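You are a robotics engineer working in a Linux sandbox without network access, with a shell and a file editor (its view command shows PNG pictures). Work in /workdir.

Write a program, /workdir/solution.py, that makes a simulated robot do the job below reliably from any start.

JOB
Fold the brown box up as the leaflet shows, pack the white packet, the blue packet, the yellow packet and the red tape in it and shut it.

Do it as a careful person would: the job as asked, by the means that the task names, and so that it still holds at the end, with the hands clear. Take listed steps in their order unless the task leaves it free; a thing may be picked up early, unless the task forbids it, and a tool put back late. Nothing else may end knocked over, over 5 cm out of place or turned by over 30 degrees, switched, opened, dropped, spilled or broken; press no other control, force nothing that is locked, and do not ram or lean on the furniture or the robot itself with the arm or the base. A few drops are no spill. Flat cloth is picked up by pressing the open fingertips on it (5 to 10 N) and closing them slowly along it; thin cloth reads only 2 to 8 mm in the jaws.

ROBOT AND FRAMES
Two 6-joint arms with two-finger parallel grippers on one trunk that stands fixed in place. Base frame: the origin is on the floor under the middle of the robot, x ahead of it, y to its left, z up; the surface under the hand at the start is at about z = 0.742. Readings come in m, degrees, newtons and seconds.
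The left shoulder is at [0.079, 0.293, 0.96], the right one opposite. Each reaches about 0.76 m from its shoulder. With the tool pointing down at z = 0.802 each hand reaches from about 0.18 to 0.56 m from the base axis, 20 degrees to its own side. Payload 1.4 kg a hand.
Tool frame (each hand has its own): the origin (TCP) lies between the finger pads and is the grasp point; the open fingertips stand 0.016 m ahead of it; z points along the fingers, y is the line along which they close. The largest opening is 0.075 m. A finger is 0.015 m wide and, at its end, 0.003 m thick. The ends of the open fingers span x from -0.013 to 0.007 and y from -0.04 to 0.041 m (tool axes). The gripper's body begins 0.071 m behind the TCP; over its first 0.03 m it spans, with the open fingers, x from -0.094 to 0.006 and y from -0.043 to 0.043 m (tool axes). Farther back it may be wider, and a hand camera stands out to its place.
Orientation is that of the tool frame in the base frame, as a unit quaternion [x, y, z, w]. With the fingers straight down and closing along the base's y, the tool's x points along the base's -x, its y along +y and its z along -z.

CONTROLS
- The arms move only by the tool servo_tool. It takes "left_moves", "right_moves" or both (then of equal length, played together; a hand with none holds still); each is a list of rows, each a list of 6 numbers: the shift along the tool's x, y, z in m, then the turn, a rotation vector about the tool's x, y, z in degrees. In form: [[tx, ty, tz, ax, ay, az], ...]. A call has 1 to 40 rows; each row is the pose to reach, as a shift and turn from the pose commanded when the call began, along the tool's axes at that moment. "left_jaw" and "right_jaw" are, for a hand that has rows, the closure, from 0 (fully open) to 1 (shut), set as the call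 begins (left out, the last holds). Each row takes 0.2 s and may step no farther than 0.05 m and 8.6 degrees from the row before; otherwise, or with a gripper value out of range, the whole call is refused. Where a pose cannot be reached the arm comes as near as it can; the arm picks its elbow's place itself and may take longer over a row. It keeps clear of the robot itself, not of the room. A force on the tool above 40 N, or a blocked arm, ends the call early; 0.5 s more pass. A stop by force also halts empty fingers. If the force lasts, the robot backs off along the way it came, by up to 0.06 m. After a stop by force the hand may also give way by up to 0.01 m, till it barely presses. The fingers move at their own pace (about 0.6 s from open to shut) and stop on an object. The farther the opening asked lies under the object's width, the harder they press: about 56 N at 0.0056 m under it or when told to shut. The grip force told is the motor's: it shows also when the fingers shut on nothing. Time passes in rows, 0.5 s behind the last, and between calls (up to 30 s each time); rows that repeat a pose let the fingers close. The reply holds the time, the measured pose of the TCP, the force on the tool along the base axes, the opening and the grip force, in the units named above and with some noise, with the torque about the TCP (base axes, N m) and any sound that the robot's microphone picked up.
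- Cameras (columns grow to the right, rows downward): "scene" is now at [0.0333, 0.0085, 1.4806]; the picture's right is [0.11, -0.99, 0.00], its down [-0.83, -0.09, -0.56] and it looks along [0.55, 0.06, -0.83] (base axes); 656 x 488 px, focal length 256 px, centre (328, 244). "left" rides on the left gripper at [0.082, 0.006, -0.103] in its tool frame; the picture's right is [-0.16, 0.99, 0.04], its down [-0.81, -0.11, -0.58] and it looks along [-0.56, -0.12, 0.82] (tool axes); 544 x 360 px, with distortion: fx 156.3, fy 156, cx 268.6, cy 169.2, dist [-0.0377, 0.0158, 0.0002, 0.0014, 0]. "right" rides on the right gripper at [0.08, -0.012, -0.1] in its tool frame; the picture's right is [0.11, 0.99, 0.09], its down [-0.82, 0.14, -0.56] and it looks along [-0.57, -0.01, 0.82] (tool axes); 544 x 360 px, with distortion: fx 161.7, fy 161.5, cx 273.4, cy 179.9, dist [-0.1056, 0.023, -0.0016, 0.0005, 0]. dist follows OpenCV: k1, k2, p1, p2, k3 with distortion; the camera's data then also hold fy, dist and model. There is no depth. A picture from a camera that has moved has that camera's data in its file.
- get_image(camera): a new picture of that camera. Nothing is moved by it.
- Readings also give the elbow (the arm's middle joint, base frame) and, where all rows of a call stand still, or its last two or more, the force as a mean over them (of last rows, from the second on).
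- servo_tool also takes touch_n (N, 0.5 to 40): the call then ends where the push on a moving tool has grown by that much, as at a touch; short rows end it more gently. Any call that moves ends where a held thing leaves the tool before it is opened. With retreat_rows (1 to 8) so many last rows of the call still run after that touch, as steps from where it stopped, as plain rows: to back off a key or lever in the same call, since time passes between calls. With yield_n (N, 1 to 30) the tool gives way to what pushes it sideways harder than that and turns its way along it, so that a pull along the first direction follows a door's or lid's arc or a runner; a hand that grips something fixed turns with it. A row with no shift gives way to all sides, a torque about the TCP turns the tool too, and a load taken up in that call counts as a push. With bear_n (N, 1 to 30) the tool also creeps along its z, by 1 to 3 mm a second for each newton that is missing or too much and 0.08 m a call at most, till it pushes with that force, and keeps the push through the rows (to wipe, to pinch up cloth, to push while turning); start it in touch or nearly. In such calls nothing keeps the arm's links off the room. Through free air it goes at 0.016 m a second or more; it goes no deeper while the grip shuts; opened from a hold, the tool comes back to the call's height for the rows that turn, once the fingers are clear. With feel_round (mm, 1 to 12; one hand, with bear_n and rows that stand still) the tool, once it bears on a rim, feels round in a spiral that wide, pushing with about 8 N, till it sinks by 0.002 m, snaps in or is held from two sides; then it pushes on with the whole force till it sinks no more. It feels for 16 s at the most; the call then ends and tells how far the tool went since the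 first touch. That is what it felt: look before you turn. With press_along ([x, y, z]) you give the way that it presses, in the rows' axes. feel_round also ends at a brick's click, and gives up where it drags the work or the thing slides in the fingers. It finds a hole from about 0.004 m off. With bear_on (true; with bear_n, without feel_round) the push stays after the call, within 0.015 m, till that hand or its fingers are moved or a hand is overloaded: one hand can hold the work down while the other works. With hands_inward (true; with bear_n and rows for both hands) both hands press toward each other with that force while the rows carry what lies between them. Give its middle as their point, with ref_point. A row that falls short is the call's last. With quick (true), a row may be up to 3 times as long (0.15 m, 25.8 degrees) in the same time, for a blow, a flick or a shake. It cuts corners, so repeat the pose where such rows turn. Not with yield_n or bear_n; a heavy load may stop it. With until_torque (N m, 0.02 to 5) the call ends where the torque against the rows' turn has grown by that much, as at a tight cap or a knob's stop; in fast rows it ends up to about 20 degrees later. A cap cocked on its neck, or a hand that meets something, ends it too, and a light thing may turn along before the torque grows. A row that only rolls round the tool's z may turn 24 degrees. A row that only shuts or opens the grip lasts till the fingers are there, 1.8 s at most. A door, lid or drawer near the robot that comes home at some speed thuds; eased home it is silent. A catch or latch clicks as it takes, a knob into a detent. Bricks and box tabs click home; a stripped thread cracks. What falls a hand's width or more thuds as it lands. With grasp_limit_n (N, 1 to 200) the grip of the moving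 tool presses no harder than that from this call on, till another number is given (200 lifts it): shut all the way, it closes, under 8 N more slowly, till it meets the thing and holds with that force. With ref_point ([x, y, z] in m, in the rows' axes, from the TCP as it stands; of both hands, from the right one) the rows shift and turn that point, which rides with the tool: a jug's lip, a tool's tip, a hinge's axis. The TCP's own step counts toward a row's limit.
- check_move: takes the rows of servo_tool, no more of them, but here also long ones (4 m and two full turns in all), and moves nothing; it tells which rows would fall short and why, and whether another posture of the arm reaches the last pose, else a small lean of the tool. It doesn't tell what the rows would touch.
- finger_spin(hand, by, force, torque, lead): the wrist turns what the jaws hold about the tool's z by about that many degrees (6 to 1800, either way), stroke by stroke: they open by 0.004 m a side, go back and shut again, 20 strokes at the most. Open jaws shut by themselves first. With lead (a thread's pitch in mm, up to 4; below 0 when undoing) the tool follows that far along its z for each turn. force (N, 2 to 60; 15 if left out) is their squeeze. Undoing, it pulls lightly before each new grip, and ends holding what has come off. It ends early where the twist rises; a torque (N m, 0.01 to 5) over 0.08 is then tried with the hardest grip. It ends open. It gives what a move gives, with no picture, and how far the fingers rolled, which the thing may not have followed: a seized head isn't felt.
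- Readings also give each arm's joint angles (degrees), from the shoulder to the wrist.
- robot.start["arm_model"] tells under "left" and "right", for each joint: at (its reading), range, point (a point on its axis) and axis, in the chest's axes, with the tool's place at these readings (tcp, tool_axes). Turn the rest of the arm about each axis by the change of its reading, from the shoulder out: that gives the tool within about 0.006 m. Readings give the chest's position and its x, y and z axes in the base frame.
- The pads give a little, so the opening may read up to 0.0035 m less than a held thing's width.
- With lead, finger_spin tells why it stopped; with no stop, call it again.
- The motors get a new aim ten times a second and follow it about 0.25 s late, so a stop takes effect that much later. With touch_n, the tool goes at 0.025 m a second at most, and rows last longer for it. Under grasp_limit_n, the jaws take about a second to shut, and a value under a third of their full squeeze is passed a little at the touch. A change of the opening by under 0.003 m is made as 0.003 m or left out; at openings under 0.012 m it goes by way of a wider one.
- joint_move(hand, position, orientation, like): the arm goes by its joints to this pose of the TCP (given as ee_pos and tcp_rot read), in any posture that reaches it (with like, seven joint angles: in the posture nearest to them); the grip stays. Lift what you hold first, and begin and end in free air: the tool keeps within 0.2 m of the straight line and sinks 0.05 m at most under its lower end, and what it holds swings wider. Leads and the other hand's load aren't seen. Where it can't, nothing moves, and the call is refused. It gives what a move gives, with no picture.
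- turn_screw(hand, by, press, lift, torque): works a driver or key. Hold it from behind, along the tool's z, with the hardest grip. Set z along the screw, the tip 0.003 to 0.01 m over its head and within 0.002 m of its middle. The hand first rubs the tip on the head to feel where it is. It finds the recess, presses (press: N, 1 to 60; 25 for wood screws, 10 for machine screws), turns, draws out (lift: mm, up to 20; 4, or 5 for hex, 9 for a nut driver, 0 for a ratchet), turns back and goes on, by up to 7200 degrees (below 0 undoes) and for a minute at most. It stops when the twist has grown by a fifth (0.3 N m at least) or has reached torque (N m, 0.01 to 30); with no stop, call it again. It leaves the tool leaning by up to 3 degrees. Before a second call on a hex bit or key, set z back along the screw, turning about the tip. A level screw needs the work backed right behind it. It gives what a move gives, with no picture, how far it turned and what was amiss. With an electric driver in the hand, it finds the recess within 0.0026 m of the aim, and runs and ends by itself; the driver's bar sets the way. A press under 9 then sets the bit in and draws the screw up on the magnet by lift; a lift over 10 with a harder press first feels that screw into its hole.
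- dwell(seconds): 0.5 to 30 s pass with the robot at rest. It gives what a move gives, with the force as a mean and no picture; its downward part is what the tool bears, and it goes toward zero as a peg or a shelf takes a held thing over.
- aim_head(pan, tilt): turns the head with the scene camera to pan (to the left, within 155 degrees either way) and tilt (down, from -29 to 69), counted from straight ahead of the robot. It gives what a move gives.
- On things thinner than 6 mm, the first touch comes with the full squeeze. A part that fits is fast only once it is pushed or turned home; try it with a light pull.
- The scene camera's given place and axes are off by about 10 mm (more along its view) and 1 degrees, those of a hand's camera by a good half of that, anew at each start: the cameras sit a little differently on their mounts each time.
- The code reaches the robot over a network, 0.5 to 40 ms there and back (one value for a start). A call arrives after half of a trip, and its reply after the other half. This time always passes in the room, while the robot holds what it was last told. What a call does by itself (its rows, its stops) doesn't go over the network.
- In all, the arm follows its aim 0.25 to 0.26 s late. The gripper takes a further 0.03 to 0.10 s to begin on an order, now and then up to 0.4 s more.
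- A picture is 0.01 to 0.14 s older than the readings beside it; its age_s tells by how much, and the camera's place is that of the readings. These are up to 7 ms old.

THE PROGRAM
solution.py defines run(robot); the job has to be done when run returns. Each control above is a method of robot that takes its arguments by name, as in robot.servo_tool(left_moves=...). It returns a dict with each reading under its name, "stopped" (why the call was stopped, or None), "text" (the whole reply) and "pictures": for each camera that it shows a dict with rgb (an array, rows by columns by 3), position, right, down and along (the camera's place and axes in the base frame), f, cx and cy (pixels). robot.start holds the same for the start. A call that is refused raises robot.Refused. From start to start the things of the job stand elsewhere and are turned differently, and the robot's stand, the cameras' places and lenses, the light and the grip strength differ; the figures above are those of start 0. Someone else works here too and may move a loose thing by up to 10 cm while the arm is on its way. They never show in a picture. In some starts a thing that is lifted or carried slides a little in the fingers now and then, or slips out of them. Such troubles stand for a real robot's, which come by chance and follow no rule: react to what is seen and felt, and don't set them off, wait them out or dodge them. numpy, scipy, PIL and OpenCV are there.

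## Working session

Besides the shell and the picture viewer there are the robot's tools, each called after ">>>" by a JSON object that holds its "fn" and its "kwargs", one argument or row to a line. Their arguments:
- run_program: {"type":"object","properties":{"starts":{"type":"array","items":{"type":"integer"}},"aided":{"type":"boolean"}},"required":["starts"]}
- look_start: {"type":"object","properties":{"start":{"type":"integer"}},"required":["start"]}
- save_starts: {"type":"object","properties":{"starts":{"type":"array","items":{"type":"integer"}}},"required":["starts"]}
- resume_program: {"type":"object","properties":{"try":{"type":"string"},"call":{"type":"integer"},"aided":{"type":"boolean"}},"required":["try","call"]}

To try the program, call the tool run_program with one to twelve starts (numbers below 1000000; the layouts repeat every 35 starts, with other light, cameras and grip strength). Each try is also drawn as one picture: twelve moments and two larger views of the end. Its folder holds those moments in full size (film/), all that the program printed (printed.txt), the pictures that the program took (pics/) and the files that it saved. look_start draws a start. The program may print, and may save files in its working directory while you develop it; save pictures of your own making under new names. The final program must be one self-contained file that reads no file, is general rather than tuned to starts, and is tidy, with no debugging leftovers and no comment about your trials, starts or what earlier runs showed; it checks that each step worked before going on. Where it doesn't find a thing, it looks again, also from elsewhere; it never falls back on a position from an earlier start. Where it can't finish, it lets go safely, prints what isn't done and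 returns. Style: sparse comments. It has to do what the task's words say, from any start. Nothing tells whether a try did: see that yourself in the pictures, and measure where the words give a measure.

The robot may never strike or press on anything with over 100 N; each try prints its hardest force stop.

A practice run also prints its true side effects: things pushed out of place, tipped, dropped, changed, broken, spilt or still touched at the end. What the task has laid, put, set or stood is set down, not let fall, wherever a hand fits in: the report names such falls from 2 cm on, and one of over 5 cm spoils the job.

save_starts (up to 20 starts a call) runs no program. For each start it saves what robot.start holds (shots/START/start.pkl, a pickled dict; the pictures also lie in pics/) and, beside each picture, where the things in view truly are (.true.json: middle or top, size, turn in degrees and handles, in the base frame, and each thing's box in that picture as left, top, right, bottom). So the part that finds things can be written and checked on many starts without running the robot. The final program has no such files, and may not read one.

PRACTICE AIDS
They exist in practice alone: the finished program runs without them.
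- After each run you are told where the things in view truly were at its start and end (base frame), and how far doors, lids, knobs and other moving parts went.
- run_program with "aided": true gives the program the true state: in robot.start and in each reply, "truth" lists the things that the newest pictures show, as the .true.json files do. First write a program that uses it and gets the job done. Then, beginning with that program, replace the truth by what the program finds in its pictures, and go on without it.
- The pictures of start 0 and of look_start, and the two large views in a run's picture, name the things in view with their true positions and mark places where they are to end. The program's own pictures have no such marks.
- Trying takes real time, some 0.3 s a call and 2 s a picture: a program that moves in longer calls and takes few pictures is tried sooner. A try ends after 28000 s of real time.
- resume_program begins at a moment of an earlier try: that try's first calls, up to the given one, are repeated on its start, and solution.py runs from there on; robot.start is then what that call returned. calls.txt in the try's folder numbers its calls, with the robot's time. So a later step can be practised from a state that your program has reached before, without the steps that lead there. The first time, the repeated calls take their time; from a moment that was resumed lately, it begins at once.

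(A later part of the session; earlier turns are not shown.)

```bash
cd /workdir/dev; cat vis.py rig.py plan.py
```

```text
from carton import *

# ---------------------------------------------------------------- pictures


class View:
    """A picture with its camera."""

    def __init__(self, picture):
        self.rgb = np.asarray(picture["rgb"], np.float32)
        self.focal = np.array([picture["f"], picture.get("fy", picture["f"])])
        self.centre = np.array([picture["cx"], picture["cy"]]) - 0.5
        self.dist = np.array(picture.get("dist", np.zeros(5)), float)
        u, _, v = np.linalg.svd(np.stack([picture["right"], picture["down"], picture["along"]], 1))
        self.given = self.pose = frame(picture["position"], u @ v)
        self.arm = self.angles = None
        self.hidden = np.zeros(self.rgb.shape[:2], np.uint8)

    def placed(self, head, play=0):
        """The camera's true pose."""
        arm = self.arm
        if arm is None:
            return self.given @ head
        return arm.base(self.angles) @ arm.forward(self.angles + arm.offsets + play) @ arm.bracket @ arm.mount

    def hide(self, body):
        """Masks a convex body, given in the camera's frame."""
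        ahead = body[np.hypot(body[:, 0], body[:, 1]) < 3 * body[:, 2]]
        if len(ahead) > 2:
            hull = cv2.convexHull(self.pixels(ahead).astype(np.int32))
            cv2.fillConvexPoly(self.hidden, hull, 1)
            cv2.polylines(self.hidden, [hull], True, 1, 14 if self.arm else 5)

    def pixels(self, local):
        depth = np.maximum(local[..., 2], 1e-3)
        if not self.dist.any():
            return np.float32(self.centre) + np.float32(self.focal) * local[..., :2] / depth[..., None]
        x, y = local[..., 0] / depth, local[..., 1] / depth
        k1, k2, p1, p2, k3 = self.dist
        r = np.minimum(x * x + y * y, 9)
        scale = 1 + r * (k1 + r * (k2 + r * k3))
        return self.centre + self.focal * np.stack([x * scale + 2 * p1 * x * y + p2 * (r + 2 * x * x),
                                                    y * scale + 2 * p2 * x * y + p1 * (r + 2 * y * y)], -1)

    def project(self, points):
        return self.pixels(apply(invert(self.pose), points))

    def shows(self, local, border=4):
        pixels = self.pixels(local)
        framed = np.all((pixels > border) & (pixels < np.array(self.rgb.shape[1::-1]) - border), -1)
        return framed & (local[..., 2] > 0.02) & (np.hypot(local[..., 0], local[..., 1]) < 2 * local[..., 2])


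def sample(image, pixels):
    pixels = np.asarray(pixels, np.float32)
    if pixels.ndim == 2:
        return sample(image, pixels[None])[0]
    return cv2.remap(image, pixels[..., 0], pixels[..., 1], cv2.INTER_LINEAR, borderMode=cv2.BORDER_REPLICATE)


OUTLINE = mirrored([
    [32, -205], [34, -208], [66, -208], [68, -205], [86.3, -205], [88.7, -154.5], [130, -154.5], [141, -133],
    [141, -93], [142.5, -93], [142.5, 93], [141, 93], [141, 131], [130, 151], [88, 152], [100, 157], [112, 168],
    [122, 182], [131, 200], [131, 307], [88, 323], [83.5, 330], [71, 373]])
LEAFLET = mirrored([[210, 0], [210, 307]])
STAND = frame(axes=turn(-90 * UP) @ turn(59.7 * EX))
TABLE = np.array([[0, -408], [545, -408], [545, 408], [0, 408]], float)


def seek(view, feature, outline, pose, spans, inset=np.eye(4)):
    """The pose within spans (mm, mm, degrees) at which a feature best falls off across an outline, and how well it does."""
    points, ways = rim(outline, 14)
    feature = np.where(view.hidden, np.nan, cv2.GaussianBlur(feature, (0, 0), 0.7)).astype(np.float32)

    def scan(pose, spans, step):
        margin = np.cross(UP, ways) * max(step, 4)
        pairs = apply(inset, np.vstack([points + margin, points - margin]) * MM)
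        shifts = corners(*(np.arange(-span, span + 1, step) for span in spans[:2]), [0]) * MM
        seen, found = invert(view.pose) @ pose, []
        for yaw in np.arange(-spans[2], spans[2] + 0.01, step / 3):
            spin = about(pairs.mean(0), UP, yaw)
            local = np.float32(shifts @ seen[:3, :3].T)[:, None] + np.float32(apply(seen @ spin, pairs))
            scores = np.nan_to_num(np.tanh(np.subtract(*np.hsplit(sample(feature, view.pixels(local)), 2)))).mean(1)
            found.append((pose @ frame(shifts[scores.argmax()]) @ spin, scores.max()))
        return sorted(found, key=lambda entry: -entry[1])

    closer = [scan(rough, (20, 20, 4), 4)[0] for rough, _ in scan(pose, spans, min(9, spans[0] / 10))[:10]]
    return scan(max(closer, key=lambda entry: entry[1])[0], (6, 6, 1.5), 1.5)[0]


def trace_blank(view, box, reaches):
    """Fits the flat blank's outline. Gives its pose in the camera's frame with the covariance, or None."""
    pose = invert(view.pose) @ box
    inner = apply(pose, [[x, y, 0] for x in np.linspace(-0.06, 0.06, 9) for y in np.linspace(-0.15, 0.3, 30)])
    if view.shows(inner).sum() < 20:
        return None
    colours = sample(view.rgb, view.pixels(inner[view.shows(inner)]))
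    card = np.median(colours[colours.sum(1) >= 0.6 * np.percentile(colours.sum(1), 85)], 0)
    warmth = (view.rgb[..., 0] - view.rgb[..., 2]) / max(card[0] - card[2], 20)
    points, ways = rim(OUTLINE)
    points = (points + 1.5 * UP) * MM
    for reach in reaches:
        local = apply(pose, points)
        pixels = view.pixels(local)
        along = unit(view.pixels(apply(pose, points + ways * MM)) - pixels)
        normals = along[:, ::-1] * [-1, 1]
        steps = np.arange(-reach - 2, reach + 2.1, 0.5)
        lines = pixels[:, None] + steps[:, None] * normals[:, None]
        profile = sum(sample(warmth, lines + k * along[:, None]) for k in (-1, 0, 1)) / 3
        fall = -2 * ndimage.gaussian_filter1d(profile, 1.5, axis=1, order=1)
        peak, row = fall[:, 4:-4].argmax(1) + 4, np.arange(len(points))
        before, top, after = fall[row, peak - 1], fall[row, peak], fall[row, peak + 1]
        shift = steps[peak] + 0.25 * np.clip((before - after) / (before - 2 * top + after - 1e-9), -2, 2)
        found = pixels + shift[:, None] * normals
        good = view.shows(local) & (top > 0.1) & (top >= before) & (top >= after) & (sample(view.hidden, found) == 0)
        if good.sum() < 60:
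            return None
        trace = points[good], found[good], normals[good]
        fit = least_squares(lambda x: np.r_[misfit(view, nudge(x) @ pose, trace), x[:3] * reach * 0.03],
                            np.zeros(6), loss="cauchy", f_scale=max(reach / 6, 0.4))
        pose = nudge(fit.x) @ pose
    close = np.abs(misfit(view, pose, trace)) < 0.7
    if close.sum() < max(60, 0.6 * (view.shows(local) & (sample(view.hidden, pixels) == 0)).sum()):
        return None
    slopes = np.stack([misfit(view, nudge(0.1 * e) @ pose, trace) - misfit(view, pose, trace) for e in np.eye(6)], 1)
    return pose, np.linalg.inv(100 * slopes[close].T @ slopes[close])


def misfit(view, pose, trace):
    points, found, normals = trace
    return ((view.pixels(apply(pose, points)) - found) * normals).sum(1)


def six(pose):
    return np.r_[pose[:3, 3] / MM, turn_vector(pose[:3, :3])]


PLAY = np.array([0.12, 0.06, 0.06, 0.15, 0.15, 0.2])


def calibrate(arms, box, traced):
    """Fits the arms' errors, the cameras' mounts and the blank's pose to the traced views."""
    arm_spread = [0.6, 0.6, 0.5, 3, 2, 4, 3, 4, 9, 0.4, 0.3, 0.3, 20, 20, 10, 0.3, 0.6, 0.05]
    spread = np.array(2 * arm_spread + [8, 8, 18, 1, 1, 1] + [40, 40, 15, 5])

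    weights = []
    for view, (_, doubt) in traced:
        still = view.placed(np.eye(4))
        moves = np.array([six(invert(view.placed(np.eye(4), play)) @ still) for play in np.diag(PLAY)])
        weights.append(np.linalg.cholesky(np.linalg.inv(doubt + moves.T @ moves)).T)

    def misses(x):
        x = x * spread
        for arm, part in zip(arms, (x[:18], x[18:36])):
            foot = frame(arm.points[0] - 0.03 * UP)
            arm.offsets, arm.mount, arm.shift = part[:6], nudge(part[6:12]), part[12:15] * MM
            arm.foot = foot @ frame(axes=turn(part[15:] - 0.65 * EY)) @ invert(foot)
        head, place = nudge(x[36:42]), box @ nudge([*x[42:45], 0, 0, x[45]])
        return head, place, np.array([weight @ six(invert(view.placed(head)) @ place @ invert(seen))
                                      for weight, (view, (seen, _)) in zip(weights, traced)])

    def residuals(x):
        seen, homes = misses(x)[2].ravel(), [frame([0.35, arm.points[0][1], 0.85], DOWN) for arm in arms]
        return np.concatenate([seen, x] + [(arm.to_true(home) - home)[:3, 3] / 0.006 for arm, home in zip(arms, homes)])

    x = least_squares(residuals, np.zeros(len(spread)), loss="soft_l1", f_scale=3).x
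    return *misses(x), x * spread
from vis import *

# ---------------------------------------------------------------- robot

SEEN_FINGER = np.array([[3, 0, 0], [-4, 0, 0], [3, 3, 0], [-4, 3, 0], [8, 0, -70], [8, 34, -70], [-35, 0, -70], [-35, 28, -70], [5, 5, -90], [-60, 0, -90]]) * MM
SEEN_PALM = corners((-94, 8), (-48, 48), (-85, -125)) * MM
PLATE = corners((-0.06, 0.125), (-0.405, 0.405), [0.893])


class Rig:
    def __init__(self, robot):
        self.robot = robot
        start = robot.start
        self.arms = [Arm(name, start["arm_model"][name], start["chest position"]) for name in ("left", "right")]
        self.left, self.right = self.arms
        self.head, self.clicks = np.eye(4), 0
        self.note(start)
        for arm in self.arms:
            arm.aim = arm.goal = arm.read
            arm.bracket = invert(arm.read) @ View(start["pictures"][arm.name]).given

    def note(self, reply):
        for arm in self.arms:
            axes = Rotation.from_quat(reply[arm.name + "_tcp_rot"]).as_matrix()
            arm.read = frame(reply[arm.name + "_ee_pos"], axes) @ TIP
            arm.opening, arm.force = reply[arm.name + "_opening"], np.array(reply[arm.name + "_wrist_force"])
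        self.clicks += sum(line.count("click") for line in reply["text"].splitlines() if line.startswith("heard"))
        return reply

    def shape(self, arm, pose, opening):
        angles = arm.solve(pose)[0]
        return Shape(arm, angles, opening, arm.base(angles))

    def look(self, arm=None):
        name = arm.name if arm else "scene"
        view = View(self.robot.get_image(camera=name)["pictures"][name])
        if arm:
            angles = arm.inverse(view.given @ invert(arm.bracket))[0]
            view.arm, view.angles = arm, angles + arm.sag(angles) - SAG * arm.torques(angles, arm.push)
        view.pose = view.placed(self.head)
        view.hide(apply(invert(view.pose), PLATE))
        for other in self.arms:
            if other is arm:
                finger = SEEN_FINGER + EY * arm.opening / 2
                for body in (SEEN_PALM, finger, finger * [1, -1, 1]):
                    view.hide(apply(invert(arm.bracket @ arm.mount), body))
            else:
                for body in self.shape(other, other.pose, other.opening).bodies():
                    view.hide(apply(invert(view.pose), body))
        return view

    def jump(self, arm, pose):
        tcp = arm.forward(arm.motors(pose)[0]) @ invert(TIP)
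        self.note(self.robot.joint_move(hand=arm.name, position=tcp[:3, 3].tolist(),
                                        orientation=Rotation.from_matrix(tcp[:3, :3]).as_quat().tolist()))
        arm.aim, arm.goal = tcp @ TIP, pose

    def send(self, rows, jaws=None, **options):
        """Plays rows of motor-side poses."""
        count = max(len(r) for r in rows.values())
        rows = {arm: r + [r[-1]] * (count - len(r)) for arm, r in rows.items()}
        for first in range(0, count, 40):
            call = dict(options)
            for arm, poses in rows.items():
                steps = [TIP @ invert(arm.aim) @ pose @ invert(TIP) for pose in poses[first:first + 40]]
                call[arm.name + "_moves"] = [[*map(float, s[:3, 3]), *map(float, turn_vector(s[:3, :3]))] for s in steps]
                if jaws and arm in jaws:
                    call[arm.name + "_jaw"] = float(np.clip(1 - jaws[arm] / 0.075, 0, 1))
            reply = self.note(self.robot.servo_tool(**call))
            short = reply["stopped"] or "out of reach" in reply["text"]
            for arm, poses in rows.items():
                arm.aim = poses[first:first + 40][-1]
            for arm in self.arms if reply["stopped"] else rows if short else ():
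                arm.aim, arm.goal, arm.push = arm.read, arm.pose, np.zeros(6)
            self.robot.moved(self, {a: p[first:first + 40] for a, p in rows.items()}, reply)  #D
            if short:
                break
        return reply

    def move(self, paths, speed=0.08, jaws=None, wait=0, **options):
        """Moves the fingertips in straight lines. A path's entry is a pose, or a pose with the force to push with."""
        paths = {arm: [(arm.goal, arm.push)] + [w if isinstance(w, tuple) else (w, np.zeros(6))
                                                for w in (p if isinstance(p, list) else [p])] for arm, p in paths.items()}
        rows, last = {arm: [] for arm in paths}, {arm: arm.motors(arm.goal)[0] for arm in paths}
        for k in range(1, max(map(len, paths.values()))):
            legs = {arm: (*p[min(k - 1, len(p) - 1)], *p[min(k, len(p) - 1)]) for arm, p in paths.items()}
            count = int(1 + max(max(gap(a, b)[0] / (0.2 * speed), gap(a, b)[1] / 7 + np.linalg.norm(f - g) / 4)
                                for a, f, b, g in legs.values()))
            for arm, (a, f, b, g) in legs.items():
                for share in np.arange(1, count + 1) / count:
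                    arm.goal, arm.push = blend(a, b, share), f + share * (g - f)
                    angles, give = arm.motors(arm.goal, arm.push)
                    arm.lead, last[arm] = np.clip(arm.lead + 2 * (angles - last[arm]), -FRICTION, FRICTION), angles
                    rows[arm].append(arm.forward(angles + give + arm.lead))
        return self.send({arm: r + r[-1:] * wait for arm, r in rows.items()}, jaws, **options)

    def swing(self, arm, pose, route=(), opening=None):
        """Moves by the joints, through the postures of a route."""
        stops = [arm.inverse(arm.aim)[0], *(angles - arm.offsets for angles in route), arm.motors(pose)[0]]
        arm.goal, arm.push, arm.lead = pose, np.zeros(6), np.clip(stops[-1] - stops[-2], -FRICTION, FRICTION)
        stops[-1], rows = stops[-1] + arm.lead, []
        for a, b in zip(stops, stops[1:]):
            for count in range(1, 200):
                poses = [arm.forward(angles) for angles in np.linspace(a, b, count + 1)]
                if all(np.all(np.less(gap(p, q), (0.035, 8))) for p, q in zip(poses, poses[1:])):
                    break
            rows += poses[1:] + poses[-1:]
        return self.send({arm: rows}, None if opening is None else {arm: opening})

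    def settle(self, arm, pose, within=0.001, tries=3):
        for _ in range(tries):
            miss = pose[:3, 3] - arm.pose[:3, 3]
            if np.linalg.norm(miss) < within:
                break
            self.move({arm: frame(miss) @ arm.goal}, wait=1)

    def parked(self, arm):
        side = 1 if arm is self.left else -1
        return frame([0.2, 0.52 * side, 1.0], turn(UP * 55 * side) @ DOWN)
from rig import *

# ---------------------------------------------------------------- planning


class Stance:
    """A hand's pose and opening, the force and torque that it pushes with, and the box as it then is."""

    def __init__(self, pose, opening=0.0, push=(), box=None):
        self.pose, self.opening, self.push, self.box = pose, opening, np.r_[push, np.zeros(6)][:6], box

    def but(self, **changes):
        return Stance(**{**vars(self), **changes})

    def shifted(self, shift):
        return self.but(pose=frame(shift) @ self.pose, push=())

    def backed(self, distance):
        return self.shifted(-distance * self.pose[:3, 2])


class Straddle(SimpleNamespace):
    """A way to hold the jaws across a crease. Places are (out, up) in mm from the crease."""

    def at(self, inner, tilt, opening, press=0.0, share=0.0, moment=0.0):
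        """The inner fingertip at a place; the press acts that share of the way to the outer one."""
        axes = turn(tilt * EX)
        across = axes[:, 1] * opening * MM
        middle = np.r_[self.along, inner] * MM + across / 2 + axes[:, 2] * 7.5 * MM * abs(sind(self.lean))
        pose = self.hinge @ frame(middle, axes @ turn(self.lean * EY) @ turn(self.flip * UP) @ DOWN)
        torque = np.cross(self.hinge[:3, :3] @ across * (share - 0.5), -press * UP) + moment * self.hinge[:3, 0]
        return Stance(pose, opening * MM, np.r_[-press * UP, torque])

    def around(self, box, name, radius, opening=0.0):
        """The fingers to both sides of a panel, that far from its crease."""
        way = Straddle(**{**vars(self), "hinge": box.frames[name] @ PANELS[name].hinge})
        return way.at((radius, opening / 2), -90, opening).but(box=box)


class Poke(SimpleNamespace):
    """A way to hold the fingers, with fixed axes, against the card."""

    EDGES = np.vstack([np.linspace(FINGER[k], FINGER[k + 4], 25) * [1, sign, 1] for k in (1, 3) for sign in (1, -1)])

    def at(self, place, press=0.0, opening=0.0):
        """The fingertips' lowest corner at the height of a place."""
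        rise = np.abs(self.axes[2, :2]) @ [0.0075, 0.003 + opening / 2]
        return Stance(frame(place + rise * UP, self.axes), opening, -press * UP)

    def against(self, box, name, point, force=0.0, palm=False, opening=0.0):
        """At a point (mm, in the hinge's frame) of a panel's outer face."""
        panel, face = PANELS[name], box.frames[name]
        axes = face[:3, :3].T @ self.axes
        tip = apply(panel.hinge, np.r_[point, 0] * MM) - np.sign(self.axes[2, 1]) * axes[:, 1] * opening / 2
        hand = np.vstack([self.EDGES, *[KNUCKLE, KNUCKLE * [1, -1, 1]] * palm])
        edges = (tip + np.vstack([hand + np.sign(hand) * EY * opening / 2, *[PALM] * palm]) @ axes.T) / MM
        sunk = np.max(edges[panel.outside(edges) < 0, 2]) + CARD / 2
        return Stance(frame(apply(face, tip - sunk * MM * UP), self.axes), opening, force * face[:3, 2], box)


def first(ways, what):
    for way in ways:
        return way
    raise NoWay(f"no hand gets at {what}")


class Planner(Rig):
    demand = 0.0

    def other(self, arm):
        return self.left if arm is self.right else self.right

    def straddles(self, name, places, leans=(0,), tilts=(0,), arms=None):
        hinge = self.box.crease(name)[0]
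        return [Straddle(arm=arm, hinge=hinge, along=along, flip=flip, lean=lean, tilt=tilt,
                         cost=abs(lean) / 60 + abs(along - places[0]) / 400 + (tilts[0] - tilt) / 25)
                for arm, along, flip, lean, tilt in product(arms or self.arms, places, (0, 180), leans, tilts)]

    def pokes(self, place, leans=(15, 0, 30, 42), rolls=(0, -45, 45, -90, 90), banks=(0,), arms=None):
        """Ways that lean out from the shoulder."""
        ways = []
        for arm, lean, roll, bank in product(arms or self.arms, leans, rolls, banks):
            heading = np.degrees(np.arctan2(*(place - arm.points[0])[1::-1]))
            axes = turn(heading * UP) @ turn(-lean * EY) @ turn(bank * EX) @ turn(roll * UP) @ DOWN
            ways.append(Poke(arm=arm, axes=axes, place=place, cost=(abs(lean - leans[0]) + abs(bank)) / 60 + abs(roll) / 400))
            ways[-1].dbg = lean, roll, bank  #D
        return ways

    def squared(self, arm, tilts, leans=(0, 15, -15, 30, -30, 40), spins=(0, 180), **more):
        """Ways that are square to the box: tilted toward its front and leaning toward its right."""
        return [Poke(arm=arm, axes=self.box.pose[:3, :3] @ turn(tilt * EX) @ turn(lean * EY) @ turn(spin * UP) @ DOWN,
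                     dbg=(tilt, lean, spin),  #D
                     cost=abs(lean) / 60 + abs(tilt - tilts[0]) / 40, **more) for tilt, lean, spin in product(tilts, leans, spins)]

    def clutter(self, but=()):
        return np.vstack([self.beyond] + [thing.cloud for name, thing in self.things.items() if name not in but])

    def on_table(self, points):
        """How far inside the table's edges points lie."""
        local = apply(invert(self.table), points)[..., :2]
        return np.min(np.minimum(local - TABLE[0] * MM, TABLE[2] * MM - local))

    def room(self, arm, angles, opening, cloud, touched, others):
        """How free a posture is: under 0 it is barred, from 1 on it is roomy."""
        shape = Shape(arm, angles, opening, arm.base(angles))
        lowest = min(shape.corners[8:, 2].min(), (shape.balls[:, 2] - shape.RADII).min())
        rooms = (shape.from_trunk() - 0.02, shape.distance(self.leaflet) - 0.01, lowest - self.table[2, 3] - 0.006,
                 min(map(shape.from_arm, others)) - 0.025, 2 * (shape.distance(cloud) - 0.003),
                 2 * (shape.distance(touched, fingers=False) - 0.003))
        self.why = "plate leaflet table arm things touched".split()[np.argmin(rooms)]  #D
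        return min(rooms) / 0.015

    def ease(self, arm, path, touched, others):
        """The least room along a path of stances."""
        least, postures = 1.0, []
        for stance in path:
            angles, margin = arm.solve(stance.pose)
            self.why = "reach"  #D
            if margin > 0 and np.any(stance.push):
                asked, force = sum(arm.motors(stance.pose, stance.push)), stance.push[:3]
                margin = min(margin, arm.margin(asked))
                least = min(least, Shape(arm, asked, stance.opening).from_trunk() / 0.015 - 1)
                if least < self.demand: self.why = "virtual"  #D
                if force[2] < -6:
                    least = min(least, self.on_table(stance.pose[:3, 3] + np.cross(force, stance.push[3:]) / (force @ force)) / 0.015 - 0.7)
                    if least < self.demand and self.why == "reach": self.why = "edge"  #D
            least = min(least, (margin - 1) / 8)
            if least < self.demand or postures and abs(angles[5] - postures[-1][5]) > 120:
                return -1
            postures.append(angles)
        for angles, stance in zip(postures, path):
            box = stance.box or self.box
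            cloud = np.vstack([self.clutter(touched), box.cloud(set(PANELS) - set(touched))])
            least = min(least, self.room(arm, angles, stance.opening, cloud, box.cloud(set(PANELS) & set(touched)), others))
            if least < self.demand:
                self.why += str(path.index(stance))  #D
                break
        return least

    def ranked(self, ways, path, touched=(), beside=None):
        """The ways that are free along their paths, best first. The other arm is parked or at the stances beside."""
        others = {self.other(arm): [self.shape(arm, stance.pose, stance.opening) for stance in beside or [Stance(self.parked(arm))]]
                  for arm in self.arms}
        queue = sorted((way.cost - 1, k, False) for k, way in enumerate(ways))
        while queue:
            _, k, tried = heapq.heappop(queue)
            way = ways[k]
            if tried:
                yield way
                continue
            way.path = path(way)
            ease = self.ease(way.arm, way.path, touched, others[way.arm])
            way.ease = ease; WHYS[self.why] = WHYS.get(self.why, 0) + 1  #D
            if ease >= self.demand:
                heapq.heappush(queue, (way.cost - ease, k, True))

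    def pins(self, way, spots, force, beside=None):
        """Ways for the other hand to hold the box down at one of the spots (mm on the flat blank)."""
        def path(pin):
            stance = pin.at(pin.place, force)
            return [stance.backed(0.08), stance.backed(0.04), stance]

        ways = [pin for spot in spots for pin in self.pokes(apply(self.box.pose, np.r_[spot, CARD / 2] * MM),
                                                            banks=(0, -20, 20, -35, 35), arms=[self.other(way.arm)])]
        touched = {name for name, panel in PANELS.items() if panel.outside(np.array(spots)).min() < 0}
        return self.ranked(ways, path, touched, beside or way.path[::len(way.path) // 6 + 1] + way.path[-1:])

    def pinned(self, ways, spots, force):
        return ((way, pin) for way in islice(ways, 3) for pin in self.pins(way, spots, force))

    def travel(self, arm, stance):
        """Takes a hand through free air to a stance."""
        start, end = arm.solve(arm.goal)[0], arm.solve(stance.pose)[0]
        other = self.shape(self.other(arm), self.other(arm).goal, self.other(arm).opening)
        cloud, opening, table = np.vstack([self.clutter(), self.box.cloud()]), max(arm.opening, stance.opening or 0), self.table[2, 3]

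        def room(angles):
            tips = apply(arm.base(angles) @ arm.forward(angles), [[0, -opening / 2, 0], [0, opening / 2, 0]])
            return min(self.room(arm, angles, opening, cloud, cloud[:0], [other]), (tips[:, 2].min() - table) / 0.015)

        def raised(pose, height):
            place = np.r_[pose[:2, 3], max(pose[2, 3], table + height)]
            return np.clip(arm.solve(frame(place, pose[:3, :3]))[0], *(arm.range + [10, -10]).T)

        def drawn_in(angles, posture):
            return np.r_[angles[0], posture, angles[5]]

        routes = [[]] + [[raised(arm.goal, h), raised(stance.pose, h)] for h in (0.1, 0.15, 0.22)]
        routes += [[route[0], drawn_in(start, posture), drawn_in(end, posture), route[1]]
                   for posture in ([15, 95, 65, 90], [-10, 105, 50, 90], [-20, 85, 50, 90]) for route in routes[1:3]]
        ends, best = (room(start), room(end)), (-np.inf, None)
        for route in routes:
            stops = [start, *route, end]
            path = np.vstack([np.linspace(a, b, int(np.max(np.abs(b - a) / [2, 2, 2, 5, 5, 8])) + 2) for a, b in zip(stops, stops[1:])])
            away = [np.max(np.abs(path - angles) / [4, 4, 4, 10, 10, 20], 1) for angles in (start, end)]
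            wanted = np.minimum(1.5, np.minimum(ends[0] + away[0] / 2, ends[1] + away[1] / 2) - 0.3)
            lack = min(room(angles) - want for angles, want in zip(path, wanted))
            best = max(best, (lack, route), key=lambda found: found[0])
            if lack >= 0:
                break
        if best[0] < 0: log('  travel lacks %.1f' % best[0], len(best[1]), arm.name)  #D
        if best[0] < -1.6:
            raise Failed(f"the {arm.name} arm has no free way")
        self.swing(arm, stance.pose, best[1], stance.opening)
        if np.abs(arm.inverse(arm.read)[0] - arm.motors(stance.pose)[0]).max() > 0.8:
            self.jump(arm, stance.pose)

    def park(self, *arms):
        for arm in arms:
            if gap(arm.goal, self.parked(arm))[0] > 0.02:
                self.travel(arm, Stance(self.parked(arm), None))

    def go(self, arm, *stances, **options):
        """Goes through stances. A stop because something has left the jaws slackens both arms; they take up their stances again."""
        jaws, other = options.pop("jaws", {arm: stances[-1].opening}), self.other(arm)
        paths, kept = {arm: [(stance.pose, stance.push) for stance in stances]}, [(other.goal, other.push)]
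        for _ in range(4):
            stopped = self.move(paths, jaws=jaws, **options)["stopped"]
            if "held thing" not in (stopped or ""):
                break
            paths = {arm: paths[arm][-1:], other: kept}
        if stopped:
            raise Failed(f"the {arm.name} hand was stopped")

    def land(self, arm, above, stance):
        """Comes down to a stance and lets its push build up."""
        self.travel(arm, above)
        self.go(arm, stance.shifted(0.005 * unit((above.pose - stance.pose)[:3, 3])))
        self.settle(arm, arm.goal)
        self.go(arm, stance.but(push=stance.push / 8), stance, speed=0.03, wait=1)

    def leave(self, arm, above):
        self.go(arm, above.but(pose=blend(arm.goal, above.pose, 0.02)), above)

    def insist(self, arm, stance, most, **options):
        """Goes to a stance against a load, pushing with as much as it takes up to a limit."""
        push = arm.push + 0.7 * arm.lack()
        self.go(arm, stance.but(push=push * most / max(np.linalg.norm(push), most)), **options)
```

```bash
cd /workdir/dev; cat watch.py fold.py job.py
```

```text
from plan import *

# ---------------------------------------------------------------- looking


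class Watcher(Planner):
    def survey_poses(self, arm):
        """Poses that show the blank to the hand's camera with the joints set as differently as may be."""
        random, found, box = np.random.default_rng(0), [], self.box.pose
        edge = apply(box, rim(OUTLINE, 15)[0] * MM)
        others = [self.shape(self.other(arm), self.parked(self.other(arm)), 0.075)]
        for tries in range(8000):
            place = apply(box, random.uniform([-0.1, -0.3, 0.09], [0.18, 0.3, 0.18]))
            heading = np.degrees(np.arctan2(*(place - arm.points[0])[1::-1]))
            pitch, lean, roll = random.uniform([-55, -40, -95], [15, 40, 95])
            pose = frame(place, turn(heading * UP) @ turn(pitch * EY) @ turn(lean * EX) @ turn(roll * UP) @ DOWN)
            seen = apply(invert(pose @ arm.bracket), edge)
            x, y = (seen[:, :2] / np.maximum(seen[:, 2:], 1e-3)).T
            if np.mean((np.abs(x) < 1.5) & (y > -0.95) & (y < np.where(np.abs(x) > 0.9, 0.8, 0))) < 0.62 - tries / 50000:
                continue
            angles, margin = arm.inverse(pose)
            if margin > 6 and self.room(arm, angles, 0.075, edge, edge, others) > 1.3:
                found.append((angles / [20, 25, 30, 25, 25, 60], pose))
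            if len(found) == 80:
                break
        chosen = found[:1]
        while len(chosen) < min(7, len(found)):
            chosen.append(max(found, key=lambda f: min(np.linalg.norm(f[0] - c[0]) for c in chosen)))
        return [pose for _, pose in sorted(chosen, key=lambda c: c[0][5])]

    def find_table(self, view):
        near = self.box.pose @ frame([-0.22, 0.08, -CARD / 2 * MM], turn(180 * UP))
        leaflet, score = seek(view, 5 * np.log(view.rgb.min(2) + 10), LEAFLET, near, (150, 280, 39), STAND)
        table, _ = seek(view, 3 * np.log(view.rgb.sum(2) + 30), TABLE, leaflet @ frame([-0.355, 0, 0]), (30, 30, 3))
        log('table %.2f %.2f' % (score, _), six(table), six(invert(table) @ leaflet))  #D
        self.furnish(table, leaflet)

    def furnish(self, table, leaflet):
        """Sets up what the arms keep clear of: the leaflet and whatever may stand beyond the table's ends."""
        self.table = table
        self.leaflet = apply(leaflet @ STAND, corners(np.linspace(-210, 210, 29), np.linspace(0, 307, 21), [0]) * MM)
        beyond = corners(range(-150, 500, 20), [sign * y for sign in (1, -1) for y in (435, 455, 480, 505, 540, 580)], [0])
        beyond[:, 2] = np.clip(np.abs(beyond[:, 1]) - 425, 15, 80)
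        self.beyond = apply(table, beyond * MM)

    def survey(self):
        """Finds the blank and uses it as a target to calibrate the arms and cameras."""
        for arm in self.arms:
            self.jump(arm, arm.forward(np.r_[arm.inverse(arm.read)[0][0], arm.inverse(self.parked(arm))[0][1:]]))
            self.jump(arm, self.parked(arm))
        self.robot.aim_head(pan=-15, tilt=60)
        self.things = {}
        views = [self.look()]
        warmth = 15 * (views[0].rgb[..., 0] - views[0].rgb[..., 2]) / (views[0].rgb.sum(2) + 30)
        box, score = seek(views[0], warmth, OUTLINE, frame([0.45, 0, 0.7435], turn(180 * UP)), (300, 480, 180))
        self.box = Carton(box)
        self.find_table(views[0])
        for arm in self.arms:
            for pose in self.survey_poses(arm):
                self.travel(arm, Stance(pose, 0.075))
                views.append(self.look(arm))
            self.park(arm)
        for reaches in ((30, 25, 16, 10, 6, 3, 2), (12, 6, 3, 2, 2)):
            traced = [(view, trace_blank(view, box, reaches if view.arm else (5, 3, 2))) for view in views]
            self.head, box, misses, x = calibrate(self.arms, box, [t for t in traced if t[1]])
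            for view in views:
                view.pose = view.placed(self.head)
        self.box = Carton(box)
        self.find_table(views[0])
        for arm in self.arms:
            arm.goal = arm.pose
        log('survey %.2f' % score, ''.join('01'[t[1] is not None] for t in traced), np.abs(misses).max(1), '\n', x[:18], '\n', x[18:36], '\n', x[36:42], box[:3, 3] * 1000, turn_vector(box[:3, :3]))  #D
        return views
from watch import *

# ---------------------------------------------------------------- folding

FRONT = family("front wall") | {"left front ear", "right front ear"}
STANDING = {"front wall": 90, "wall top": 90, "inner wall": 90}
SPRING = 0.6  # the share of its bend that a crease keeps


class Folder(Watcher):
    """Each move is a generator: it plans up to its yield, raising NoWay if it can't, and acts after it."""

    def stroke(self, name, held):
        """Bends a panel on, to the held angle at most: one fingertip pins the card behind the crease, the other takes the panel along."""
        _, length, angle = self.box.crease(name)
        pin = (-min(length + 7, 67 - length * cosd(angle)), CARD / 2)
        held = min(held, 50 - 2.5 * pin[0])
        depth = CARD / 2 - np.dot([sind(held), -cosd(held)], pin)
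        low, share, press = (-2.5, 0.15, 26) if angle < 5 else (0, 0, 26 if angle < 50 else 20)

        def end(way):
            if held < 90 + way.tilt:
                return way.tilt, length * cosd(held - way.tilt) - pin[0] * cosd(way.tilt)
            width = max(depth / sind(180 - held + way.tilt), -pin[0] - 24)
            return np.degrees(np.arcsin(depth / width)) + held - 180, width

        def path(way):
            start = way.at(pin, low, 75, press, share)
            bends = ((60, angle + way.tilt), (end(way)[1], held))[:1 + (angle > 20)]
            return [start.backed(0.025 + length * sind(angle) * MM), start, way.at(pin, 0, 75).backed(0.075)] + \
                [way.at(pin, way.tilt, width, press).but(box=self.box.bent({name: self.box.angles[name] + bend - angle}))
                 for width, bend in bends]

        places = (0, -15, 15, -30, 30) if "wing" in name else (0, -22, 22, -50, 50)
        ways = self.straddles(name, places, (0,) if angle < 5 else (0, -12, 12, -24, 24), (30, 26, 22))
        way = first(self.ranked(ways, path, STANDING if name in STANDING else {name, PANELS[name].parent}), "the " + name)
        yield way

        arm, (last, narrowest) = way.arm, end(way)
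        self.park(self.other(arm))
        self.land(arm, *way.path[:2]); self.say('press', way)
        width = length * cosd(angle) - pin[0]
        self.go(arm, way.at(pin, low, width, press, share), jaws={arm: (width - 10) * MM}, grasp_limit_n=11, wait=6); self.say('squeeze', way)
        for tilt in [way.tilt / 2] + [way.tilt] * 7:
            width = arm.opening / MM
            self.go(arm, way.at(pin, tilt, max(width - 6, narrowest), press, -0.02, 0.003 * tilt),
                    jaws={arm: max(width - 11, narrowest) * MM}, wait=1); self.say('tilt', way)
            if tilt == way.tilt and (angle < 12 or not narrowest + 1.5 < arm.opening / MM < width - 1.5):
                break
        width = arm.opening / MM
        tilt = last if width < narrowest + 3 else tilt
        self.go(arm, way.at(pin, tilt, width, press, 0.3 * (tilt < way.tilt), 0.1), jaws=None)
        self.robot.dwell(seconds=7); self.say('held', way)
        for share, force in ((0.15, 12), (0.5, 6), (1, 2)):
            self.go(arm, way.at(pin, tilt * (1 - share), width + share * (75 - width), force), grasp_limit_n=200)
        self.go(arm, way.path[2])
        self.watch(arm, {name: self.box.angles[name] + min(30, SPRING * held - angle)})

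    def fold_ear(self, name, held):
        """Pushes an ear round its crease while the other hand holds the box down."""
        hinge, _, angle = self.box.crease(name)
        point = (-3 * np.sign(hinge[2, 0]), 46)

        def push(way, bend, force=0.0):
            return way.against(self.box.bent({name: bend}), name, point, force)

        def path(way):
            stances = [push(way, bend) for bend in np.linspace(angle - 15, held, 6)]
            return [stances[0].shifted(0.045 * UP).but(box=None), *stances, push(way, 0.45 * held).shifted(0.045 * UP)]

        ways = self.pokes(hinge[:3, 3])
        for way in ways:
            way.cost += max(0, 1 + 2 * way.axes[:, 0] @ hinge[:3, 1]) + ((way.arm is self.left) != ("front" in name))
        spots = list(product((0, -35, 35), (255, 200, 125) if "front" in name else (-122, -175, -60)))
        way, pin = first(self.pinned(self.ranked(ways, path, {name}), spots, 12), "the " + name)
        yield way, pin

        arm = way.arm
        self.park(arm)
        self.land(pin.arm, pin.path[0], pin.path[-1])
        self.travel(arm, way.path[0])
        self.go(arm, way.path[1]); self.say('start', arm)
        self.go(arm, *[push(way, bend, bend / 120) for bend in np.linspace(angle - 15, held, 24)[1:]])
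        self.robot.dwell(seconds=7); self.say('held', arm)
        self.go(arm, *[push(way, bend) for bend in np.linspace(held, 0.45 * held, 10)[1:]], way.path[-1])
        self.leave(pin.arm, pin.path[0])
        self.park(pin.arm)
        self.watch(arm, {name: SPRING * held})

    def raise_front(self):
        """Clamps the inner wall down to its foot, which gives the wall's top its first crease, and draws the front wall up by it."""
        _, length, angle = self.box.crease("inner wall")
        wide = min(length * cosd(angle) + 20, 75)

        def stand(way, tilt, opening, press):
            return way.at((min(52.5 - opening, 49.5) if opening < 6 else 46.5, CARD / 2), tilt, opening, press, 0.2)

        def hold(way, wall, tilt, opening=0.0):
            box = self.box.bent({"front wall": wall, "wall top": 90 + tilt - wall, "inner wall": 0})
            return way.around(box, "wall top", 2, opening)

        def path(way):
            return [stand(way, 0, wide, 0).backed(0.075), stand(way, 0, wide, 24), hold(way, 0, way.tilt),
                    *(hold(way, wall, -5) for wall in (15, 30, 45, 60, 75, 90)), hold(way, 72, -5), hold(way, 55, -5),
                    hold(way, 55, -5, 16), hold(way, 55, -5, 16).backed(0.07)]

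        ways = self.straddles("front wall", (0, -30, 30, -55), (0, -12, 12, -24), (10,), [self.left])
        way, pin = first(self.pinned(self.ranked(ways, path, FRONT), [(0, 45), (0, 65), (0, 125)], 18), "the inner wall")
        yield way, pin

        arm = way.arm
        self.park(pin.arm)
        self.land(arm, *way.path[:2]); self.say('stand', way)
        for opening in np.linspace(wide, 3, int(wide / 7))[1:]:
            self.go(arm, stand(way, 0, opening, 24), grasp_limit_n=200); self.say('close', way)
        self.go(arm, way.path[2].but(push=-10 * UP), wait=2); self.say('clamp', way)
        self.land(pin.arm, pin.path[0], pin.path[-1]); self.say('clamp', way)
        self.go(arm, *way.path[2:-4], speed=0.04)
        self.robot.dwell(seconds=7); self.say('held', way)
        self.go(arm, *way.path[-4:-2], speed=0.04)
        self.go(arm, way.path[-2], wait=1); self.say('open', way)
        self.go(arm, way.path[-1])
        self.leave(pin.arm, pin.path[0])
        self.watch(pin.arm, {name: way.path[-1].box.angles[name] for name in STANDING})

    def roll_front(self):
        """One finger stands the front wall up and backs it, the other turns the inner wall down till its tabs are at the slots."""
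        rows = [(tip, -42, 70, 0) for tip in ((65, 75), (28, 82), (6, 87), (-16, 84), (-30, 84), (-42, 82))] + [((-50, 78), -42, 70, 70)]
        for fold in (80, 95, 110, 125, 140, 155, 168, 180):
            tip = np.array([-4, 55]) + np.array([-3, -3]) * (fold - 80) / 100 + (turn(fold * EX) @ [0, 1.5, 38])[1:]
            span = np.array([1.5, 15]) - tip
            rows.append((tip, max(-42, np.degrees(np.arctan2(span[1], span[0]))) * (fold < 180), min(60, np.hypot(*span)), fold))

        def path(way):
            return [way.at(*row).but(box=self.box.bent({"front wall": 90, "wall top": fold / 2, "inner wall": fold / 2}) if fold else None)
                    for *row, fold in rows] + [way.at((-19, 15), 0, 26).backed(back) for back in (0, 0.07)]

        ways = self.straddles("front wall", (0, -25, -45), (0, -12, 12, -24), arms=[self.left])
        way, pin = first(self.pinned(self.ranked(ways, path, FRONT), [(0, 50), (0, 70), (0, 125)], 18), "the front wall")
        yield way, pin

        arm = way.arm
        self.park(pin.arm)
        self.travel(arm, way.path[0])
        self.land(pin.arm, pin.path[0], pin.path[-1])
        for stance in way.path[1:-2]:
            self.insist(arm, stance, 8, speed=0.04, grasp_limit_n=200); self.say('roll', way)
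        self.go(arm, way.path[-3], jaws={arm: 0.006}, wait=20); self.say('squeeze', way)
        self.go(arm, way.path[-2], wait=2); self.say('open', way)
        self.go(arm, way.path[-1])
        self.leave(pin.arm, pin.path[0])
        self.watch(pin.arm, STANDING)

    def lock_front(self, along):
        """Presses the tabs home, with the fingertips' edge across the wall's top."""
        def path(way):
            stance = Stance(frame(apply(self.box.pose, np.array([along, -92, 55]) * MM), way.axes), 0, -28 * UP)
            return [stance.shifted(0.035 * UP), stance]

        ways = [way for arm in self.arms for way in self.squared(arm, (-5, -15, -25), spins=(90, -90))]
        way = first(self.ranked(ways, path, FRONT), "the front wall's top")
        yield way

        self.park(self.other(way.arm))
        self.land(way.arm, *way.path); self.say('ridge', way.arm)
        self.go(way.arm, way.path[1].but(push=-31 * UP), wait=20); self.say('ridge', way.arm)
        self.leave(way.arm, way.path[0])
        self.watch(way.arm, STANDING)

    def raise_back(self):
        """Draws the back wall up by the taut lid, so that its crease gives first, and then pushes both over."""
        def bent(total):
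            lid = max(total - 90, min(total / 4, 10))
            return self.box.bent({"back wall": total - lid, "lid": lid})

        def pull(way):
            def grip(bend, force=0.0):
                box = self.box.bent({"back wall": bend, "lid": 0, "flap": self.box.angles["flap"] + 4})
                return way.around(box, "flap", 18).but(push=box.frames["lid"][:3, :3] @ [0, force, force / 4])

            start, end = way.around(self.box, "flap", 18, 24), grip(way.tilt)
            return [start.backed(0.04), start, way.around(self.box, "flap", 18),
                    *(grip(bend, 4) for bend in np.linspace(self.box.angles["back wall"], way.tilt, 7)[1:]),
                    end, end.but(opening=0.03), end.but(opening=0.03).backed(0.04)]

        def push(way, total):
            stance = way.against(bent(total), "lid", (way.along, np.interp(total, (10, 25, 50, 80), (175, 165, 160, 70))), palm=True)
            return stance.shifted(max(0, self.table[2, 3] + 0.004 + 0.0075 * abs(way.axes[2, 0]) - stance.pose[2, 3]) * UP)

        def shove(way):
            start = push(way, 3).shifted(0.022 * self.box.pose[:3, 1])
            return [start.backed(0.06), start] + [push(way, total) for total in (3, 25, 50, 80, 105, 130)] + [push(way, 50).backed(0.05)]

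        pulls = self.straddles("flap", (0, 30, -30), (0, -15, 15, -30, 30), (60, 50, 42), [self.right])
        puller = first(self.ranked(pulls, pull, family("lid")), "the flap")
        shoves = [way for along in (0, 40) for way in self.squared(self.right, (-40, -34), along=along)]
        pusher = first(self.ranked(shoves, shove, family("back wall")), "the lid")
        pin = first(self.pins(puller, list(product((0, 35), (-45, -25, -60))), 16, puller.path[3:-3:2] + pusher.path[-3:-1]), "the box's floor")
        yield puller, pusher, pin

        arm = self.right
        self.park(pin.arm)
        self.travel(arm, puller.path[0])
        self.land(pin.arm, pin.path[0], pin.path[-1])
        self.go(arm, puller.path[1])
        self.go(arm, puller.path[2], wait=3); self.say('pinch', arm)
        self.go(arm, *puller.path[3:-3], speed=0.05)
        self.robot.dwell(seconds=7); self.say('drawn', arm)
        for stance in puller.path[-3:]:
            self.go(arm, stance, wait=1)
        self.box = bent(25)
        self.travel(arm, pusher.path[0])
        self.go(arm, *pusher.path[1:3], speed=0.04); self.say('under', arm)
        self.go(arm, *[push(pusher, total) for total in range(5, 131, 5)])
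        self.robot.dwell(seconds=7); self.say('held', arm)
        self.go(arm, *[push(pusher, total) for total in range(125, 45, -5)], pusher.path[-1])
        self.box = self.box.bent({"back wall": 43, "lid": 16})
        self.leave(pin.arm, pin.path[0])
        self.park(arm)
        self.watch(pin.arm, {"back wall": 43, "lid": 16})

    def shut(self):
        """One hand pushes the lid over; the other is first a stop before the box, then tucks the flap in."""
        def bent(total, flap=55):
            wall = np.interp(total, (0, 64, 125), (0, 45, 90))
            return self.box.bent({"back wall": wall, "lid": total - wall, "flap": flap})

        def push(way, total, force=0.0):
            reach = np.interp(total, (50, 80, 150), (160, 66, 60)) if total < 150 else 52 / sind(total - 90)
            return way.against(bent(total), "lid", (way.along, reach), force, True, 0.066)

        def tuck(way, total, flap):
            box, upward = bent(total, flap), way.axes[:, 1] * np.sign(way.axes[2, 1])
            return Stance(frame(apply(box.frames["flap"], [way.along * MM, 0.361, -0.0015]) + upward * 0.0375, way.axes), 0.075, box=box)

        def pushes(way):
            return [push(way, start).backed(0.05), *(push(way, total, 2) for total in (start, 80, 110, 140, 167)),
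                    push(way, 180, 12), push(way, 180).backed(0.05)]

        def stops(way):
            stance = way.at(apply(self.box.pose, [way.along * MM, -0.102, -0.002]), 8)
            return [stance.backed(0.07).but(box=bent(140)), stance.but(box=bent(140))]

        def tucks(way):
            return [tuck(way, 152, 50).backed(0.02), tuck(way, 154, 55), tuck(way, 159, 92), tuck(way, 167.5, 101)]

        start = min(self.box.angles["back wall"] + self.box.angles["lid"] - 14, 100)
        touched = set(SIZES) | family("back wall")
        lid, stop, flap = first(((lid, stop, flap) for along in (0, 25)
                                 for lid in self.ranked(self.squared(self.right, (-36,), (0, 8, -8), along=along), pushes, touched)
                                 for flap in islice(self.ranked(self.squared(self.left, (25, 32, 40), (0, 10, -10), along=along), tucks, touched | FRONT, lid.path[4:6]), 1)
                                 for stop in self.ranked(self.squared(self.left, (35, 42, 28), along=along), stops, touched | FRONT | {"floor"}, lid.path[4:5])),
                                "the lid")
        yield lid, stop, flap

        def both(upper, lower):
            force = self.left.push + 0.8 * self.left.lack()
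            force[2] = np.clip(force[2], -2, 1)
            self.move({self.right: [(upper.pose, upper.push - force * [1, 1, 0, 0, 0, 0])], self.left: [(lower.pose, force)]}, speed=0.03, wait=1); self.say('both', self.left)

        self.park(self.right)
        self.land(self.left, *stop.path)
        self.travel(self.right, lid.path[0])
        self.go(self.right, *[push(lid, total, np.interp(total, (78, 135), (0, 2))) for total in np.linspace(start, 140, 20)], speed=0.06); self.say('round', self.right)
        self.leave(self.left, stop.path[0])
        self.watch(self.left, {"back wall": 90, "lid": 50})
        self.go(self.right, *[push(lid, total, 2) for total in (145, 150, 156)], speed=0.04); self.say('lid', self.right)
        self.box = bent(156)
        self.travel(self.left, tuck(flap, 152, 50).backed(0.02))
        self.go(self.left, tuck(flap, 154, 55))
        for angle in (58, 64, 70, 76, 82, 88, 92, 92):
            both(push(lid, 154), tuck(flap, 159, angle))
        for total in (162, 165, 167.5):
            both(push(lid, total - 3), tuck(flap, total, 92))
        for angle in (95, 98, 101, 104, 107):
            both(push(lid, 165), tuck(flap, 167.5, angle))
        both(push(lid, 169, 5), tuck(flap, 168, angle))
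        away = tuck(flap, 168, angle).shifted(0.005 * UP - 0.008 * self.box.pose[:3, 1])
        self.go(self.left, away, away.backed(0.05), speed=0.04); self.say('away', self.left)
        self.go(self.right, *[push(lid, total, 5) for total in (174, 177, 180)], push(lid, 180, 12), speed=0.03, wait=10); self.say('press', self.right)
        self.go(self.right, push(lid, 180), push(lid, 180).shifted(0.004 * (UP + self.box.pose[:3, 1])), push(lid, 180).backed(0.05), speed=0.02)
        self.box = bent(180, 90)
        self.park(self.right)
        self.watch(self.left, {"back wall": 90, "lid": 90, "flap": 90})
from pack import *

# ---------------------------------------------------------------- the job


class Job(Packer):
    def possible(self, moves, pose, without=()):
        """Whether the moves would have roomy ways with the box at a pose."""
        kept = self.box, self.things
        self.box, self.demand = Carton(pose, self.box.angles), 0.3
        self.things = {name: thing for name, thing in self.things.items() if name not in without}
        try:
            for move, *arguments in moves:
                next(move(*arguments))
            return True
        except NoWay:
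            return False
        finally:
            (self.box, self.things), self.demand = kept, 0.0

    def act(self, move, *arguments):
        for ways in move(*arguments):
            self.planned(move, arguments, ways)  #D
            pass

    def do(self, *move, then=()):
        """Makes a move; first brings the box to where it and the later ones can be made."""
        for _ in range(6):
            try:
                for later, *arguments in then:
                    next(later(*arguments))
                return self.act(*move)
            except NoWay as lack:
                log('  no way', lack, WHYS); WHYS.clear()  #D
                for course, swept, blocking in self.courses():
                    if self.possible([move, *then], course[-1], blocking):
                        break
                else:
                    raise lack
            log('  course', six(course[-1])[[0, 1, 5]], blocking)  #D
            if blocking:
                self.act(self.carry, blocking[0], lambda thing: self.spots(thing, swept))
            else:
                self.act(self.drag, course)
        raise Failed("the box doesn't get to a place where it can be worked on")

    def centre(self):
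        """Slides the box to a handier place, if there is one."""
        for course, _, blocking in self.courses():
            if not blocking and self.awkwardness(course[-1]) < self.awkwardness(self.box.pose) - 0.04:
                if self.possible([(self.drag, course)], self.box.pose):
                    return self.act(self.drag, course)

    def crease(self, name, enough, held):
        for _ in range(10):
            if self.box.crease(name)[2] >= enough:
                return
            self.do(self.fold_ear if "ear" in name else self.stroke, name, held)
        raise Failed(f"the {name} doesn't stay folded")

    def pack(self):
        for _ in range(20):
            loose = [name for name, thing in self.things.items() if not self.packed(thing)]
            if not loose:
                return
            moves = [(self.carry, name, self.slots) for name in loose] + [(self.carry, name, self.spots) for name in loose]
            for move in moves + [(self.slide, name) for name in loose]:
                try:
                    self.act(*move)
                    break
                except NoWay:
                    pass
            else:
                raise NoWay(f"no hand gets at the {loose[0]}")
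        raise Failed("the things don't get into the box")

    def work(self):
        self.centre()
        for side in ("left", "right"):
            self.crease(side + " side", 79, 138)
        self.crease("inner wall", 46, 92)
        for ear in ("left front", "right front", "left back", "right back"):
            self.crease(ear + " ear", 80, 150)
        self.do(self.raise_front)
        self.do(self.roll_front)
        self.do(self.lock_front, 0)
        self.centre()
        for side in ("left", "right"):
            self.crease(side + " wing", 87, 155)
        self.crease("flap", 45, 97)
        self.do(self.raise_back, then=[(self.shut,)])
        self.pack()
        self.act(self.shut)
```

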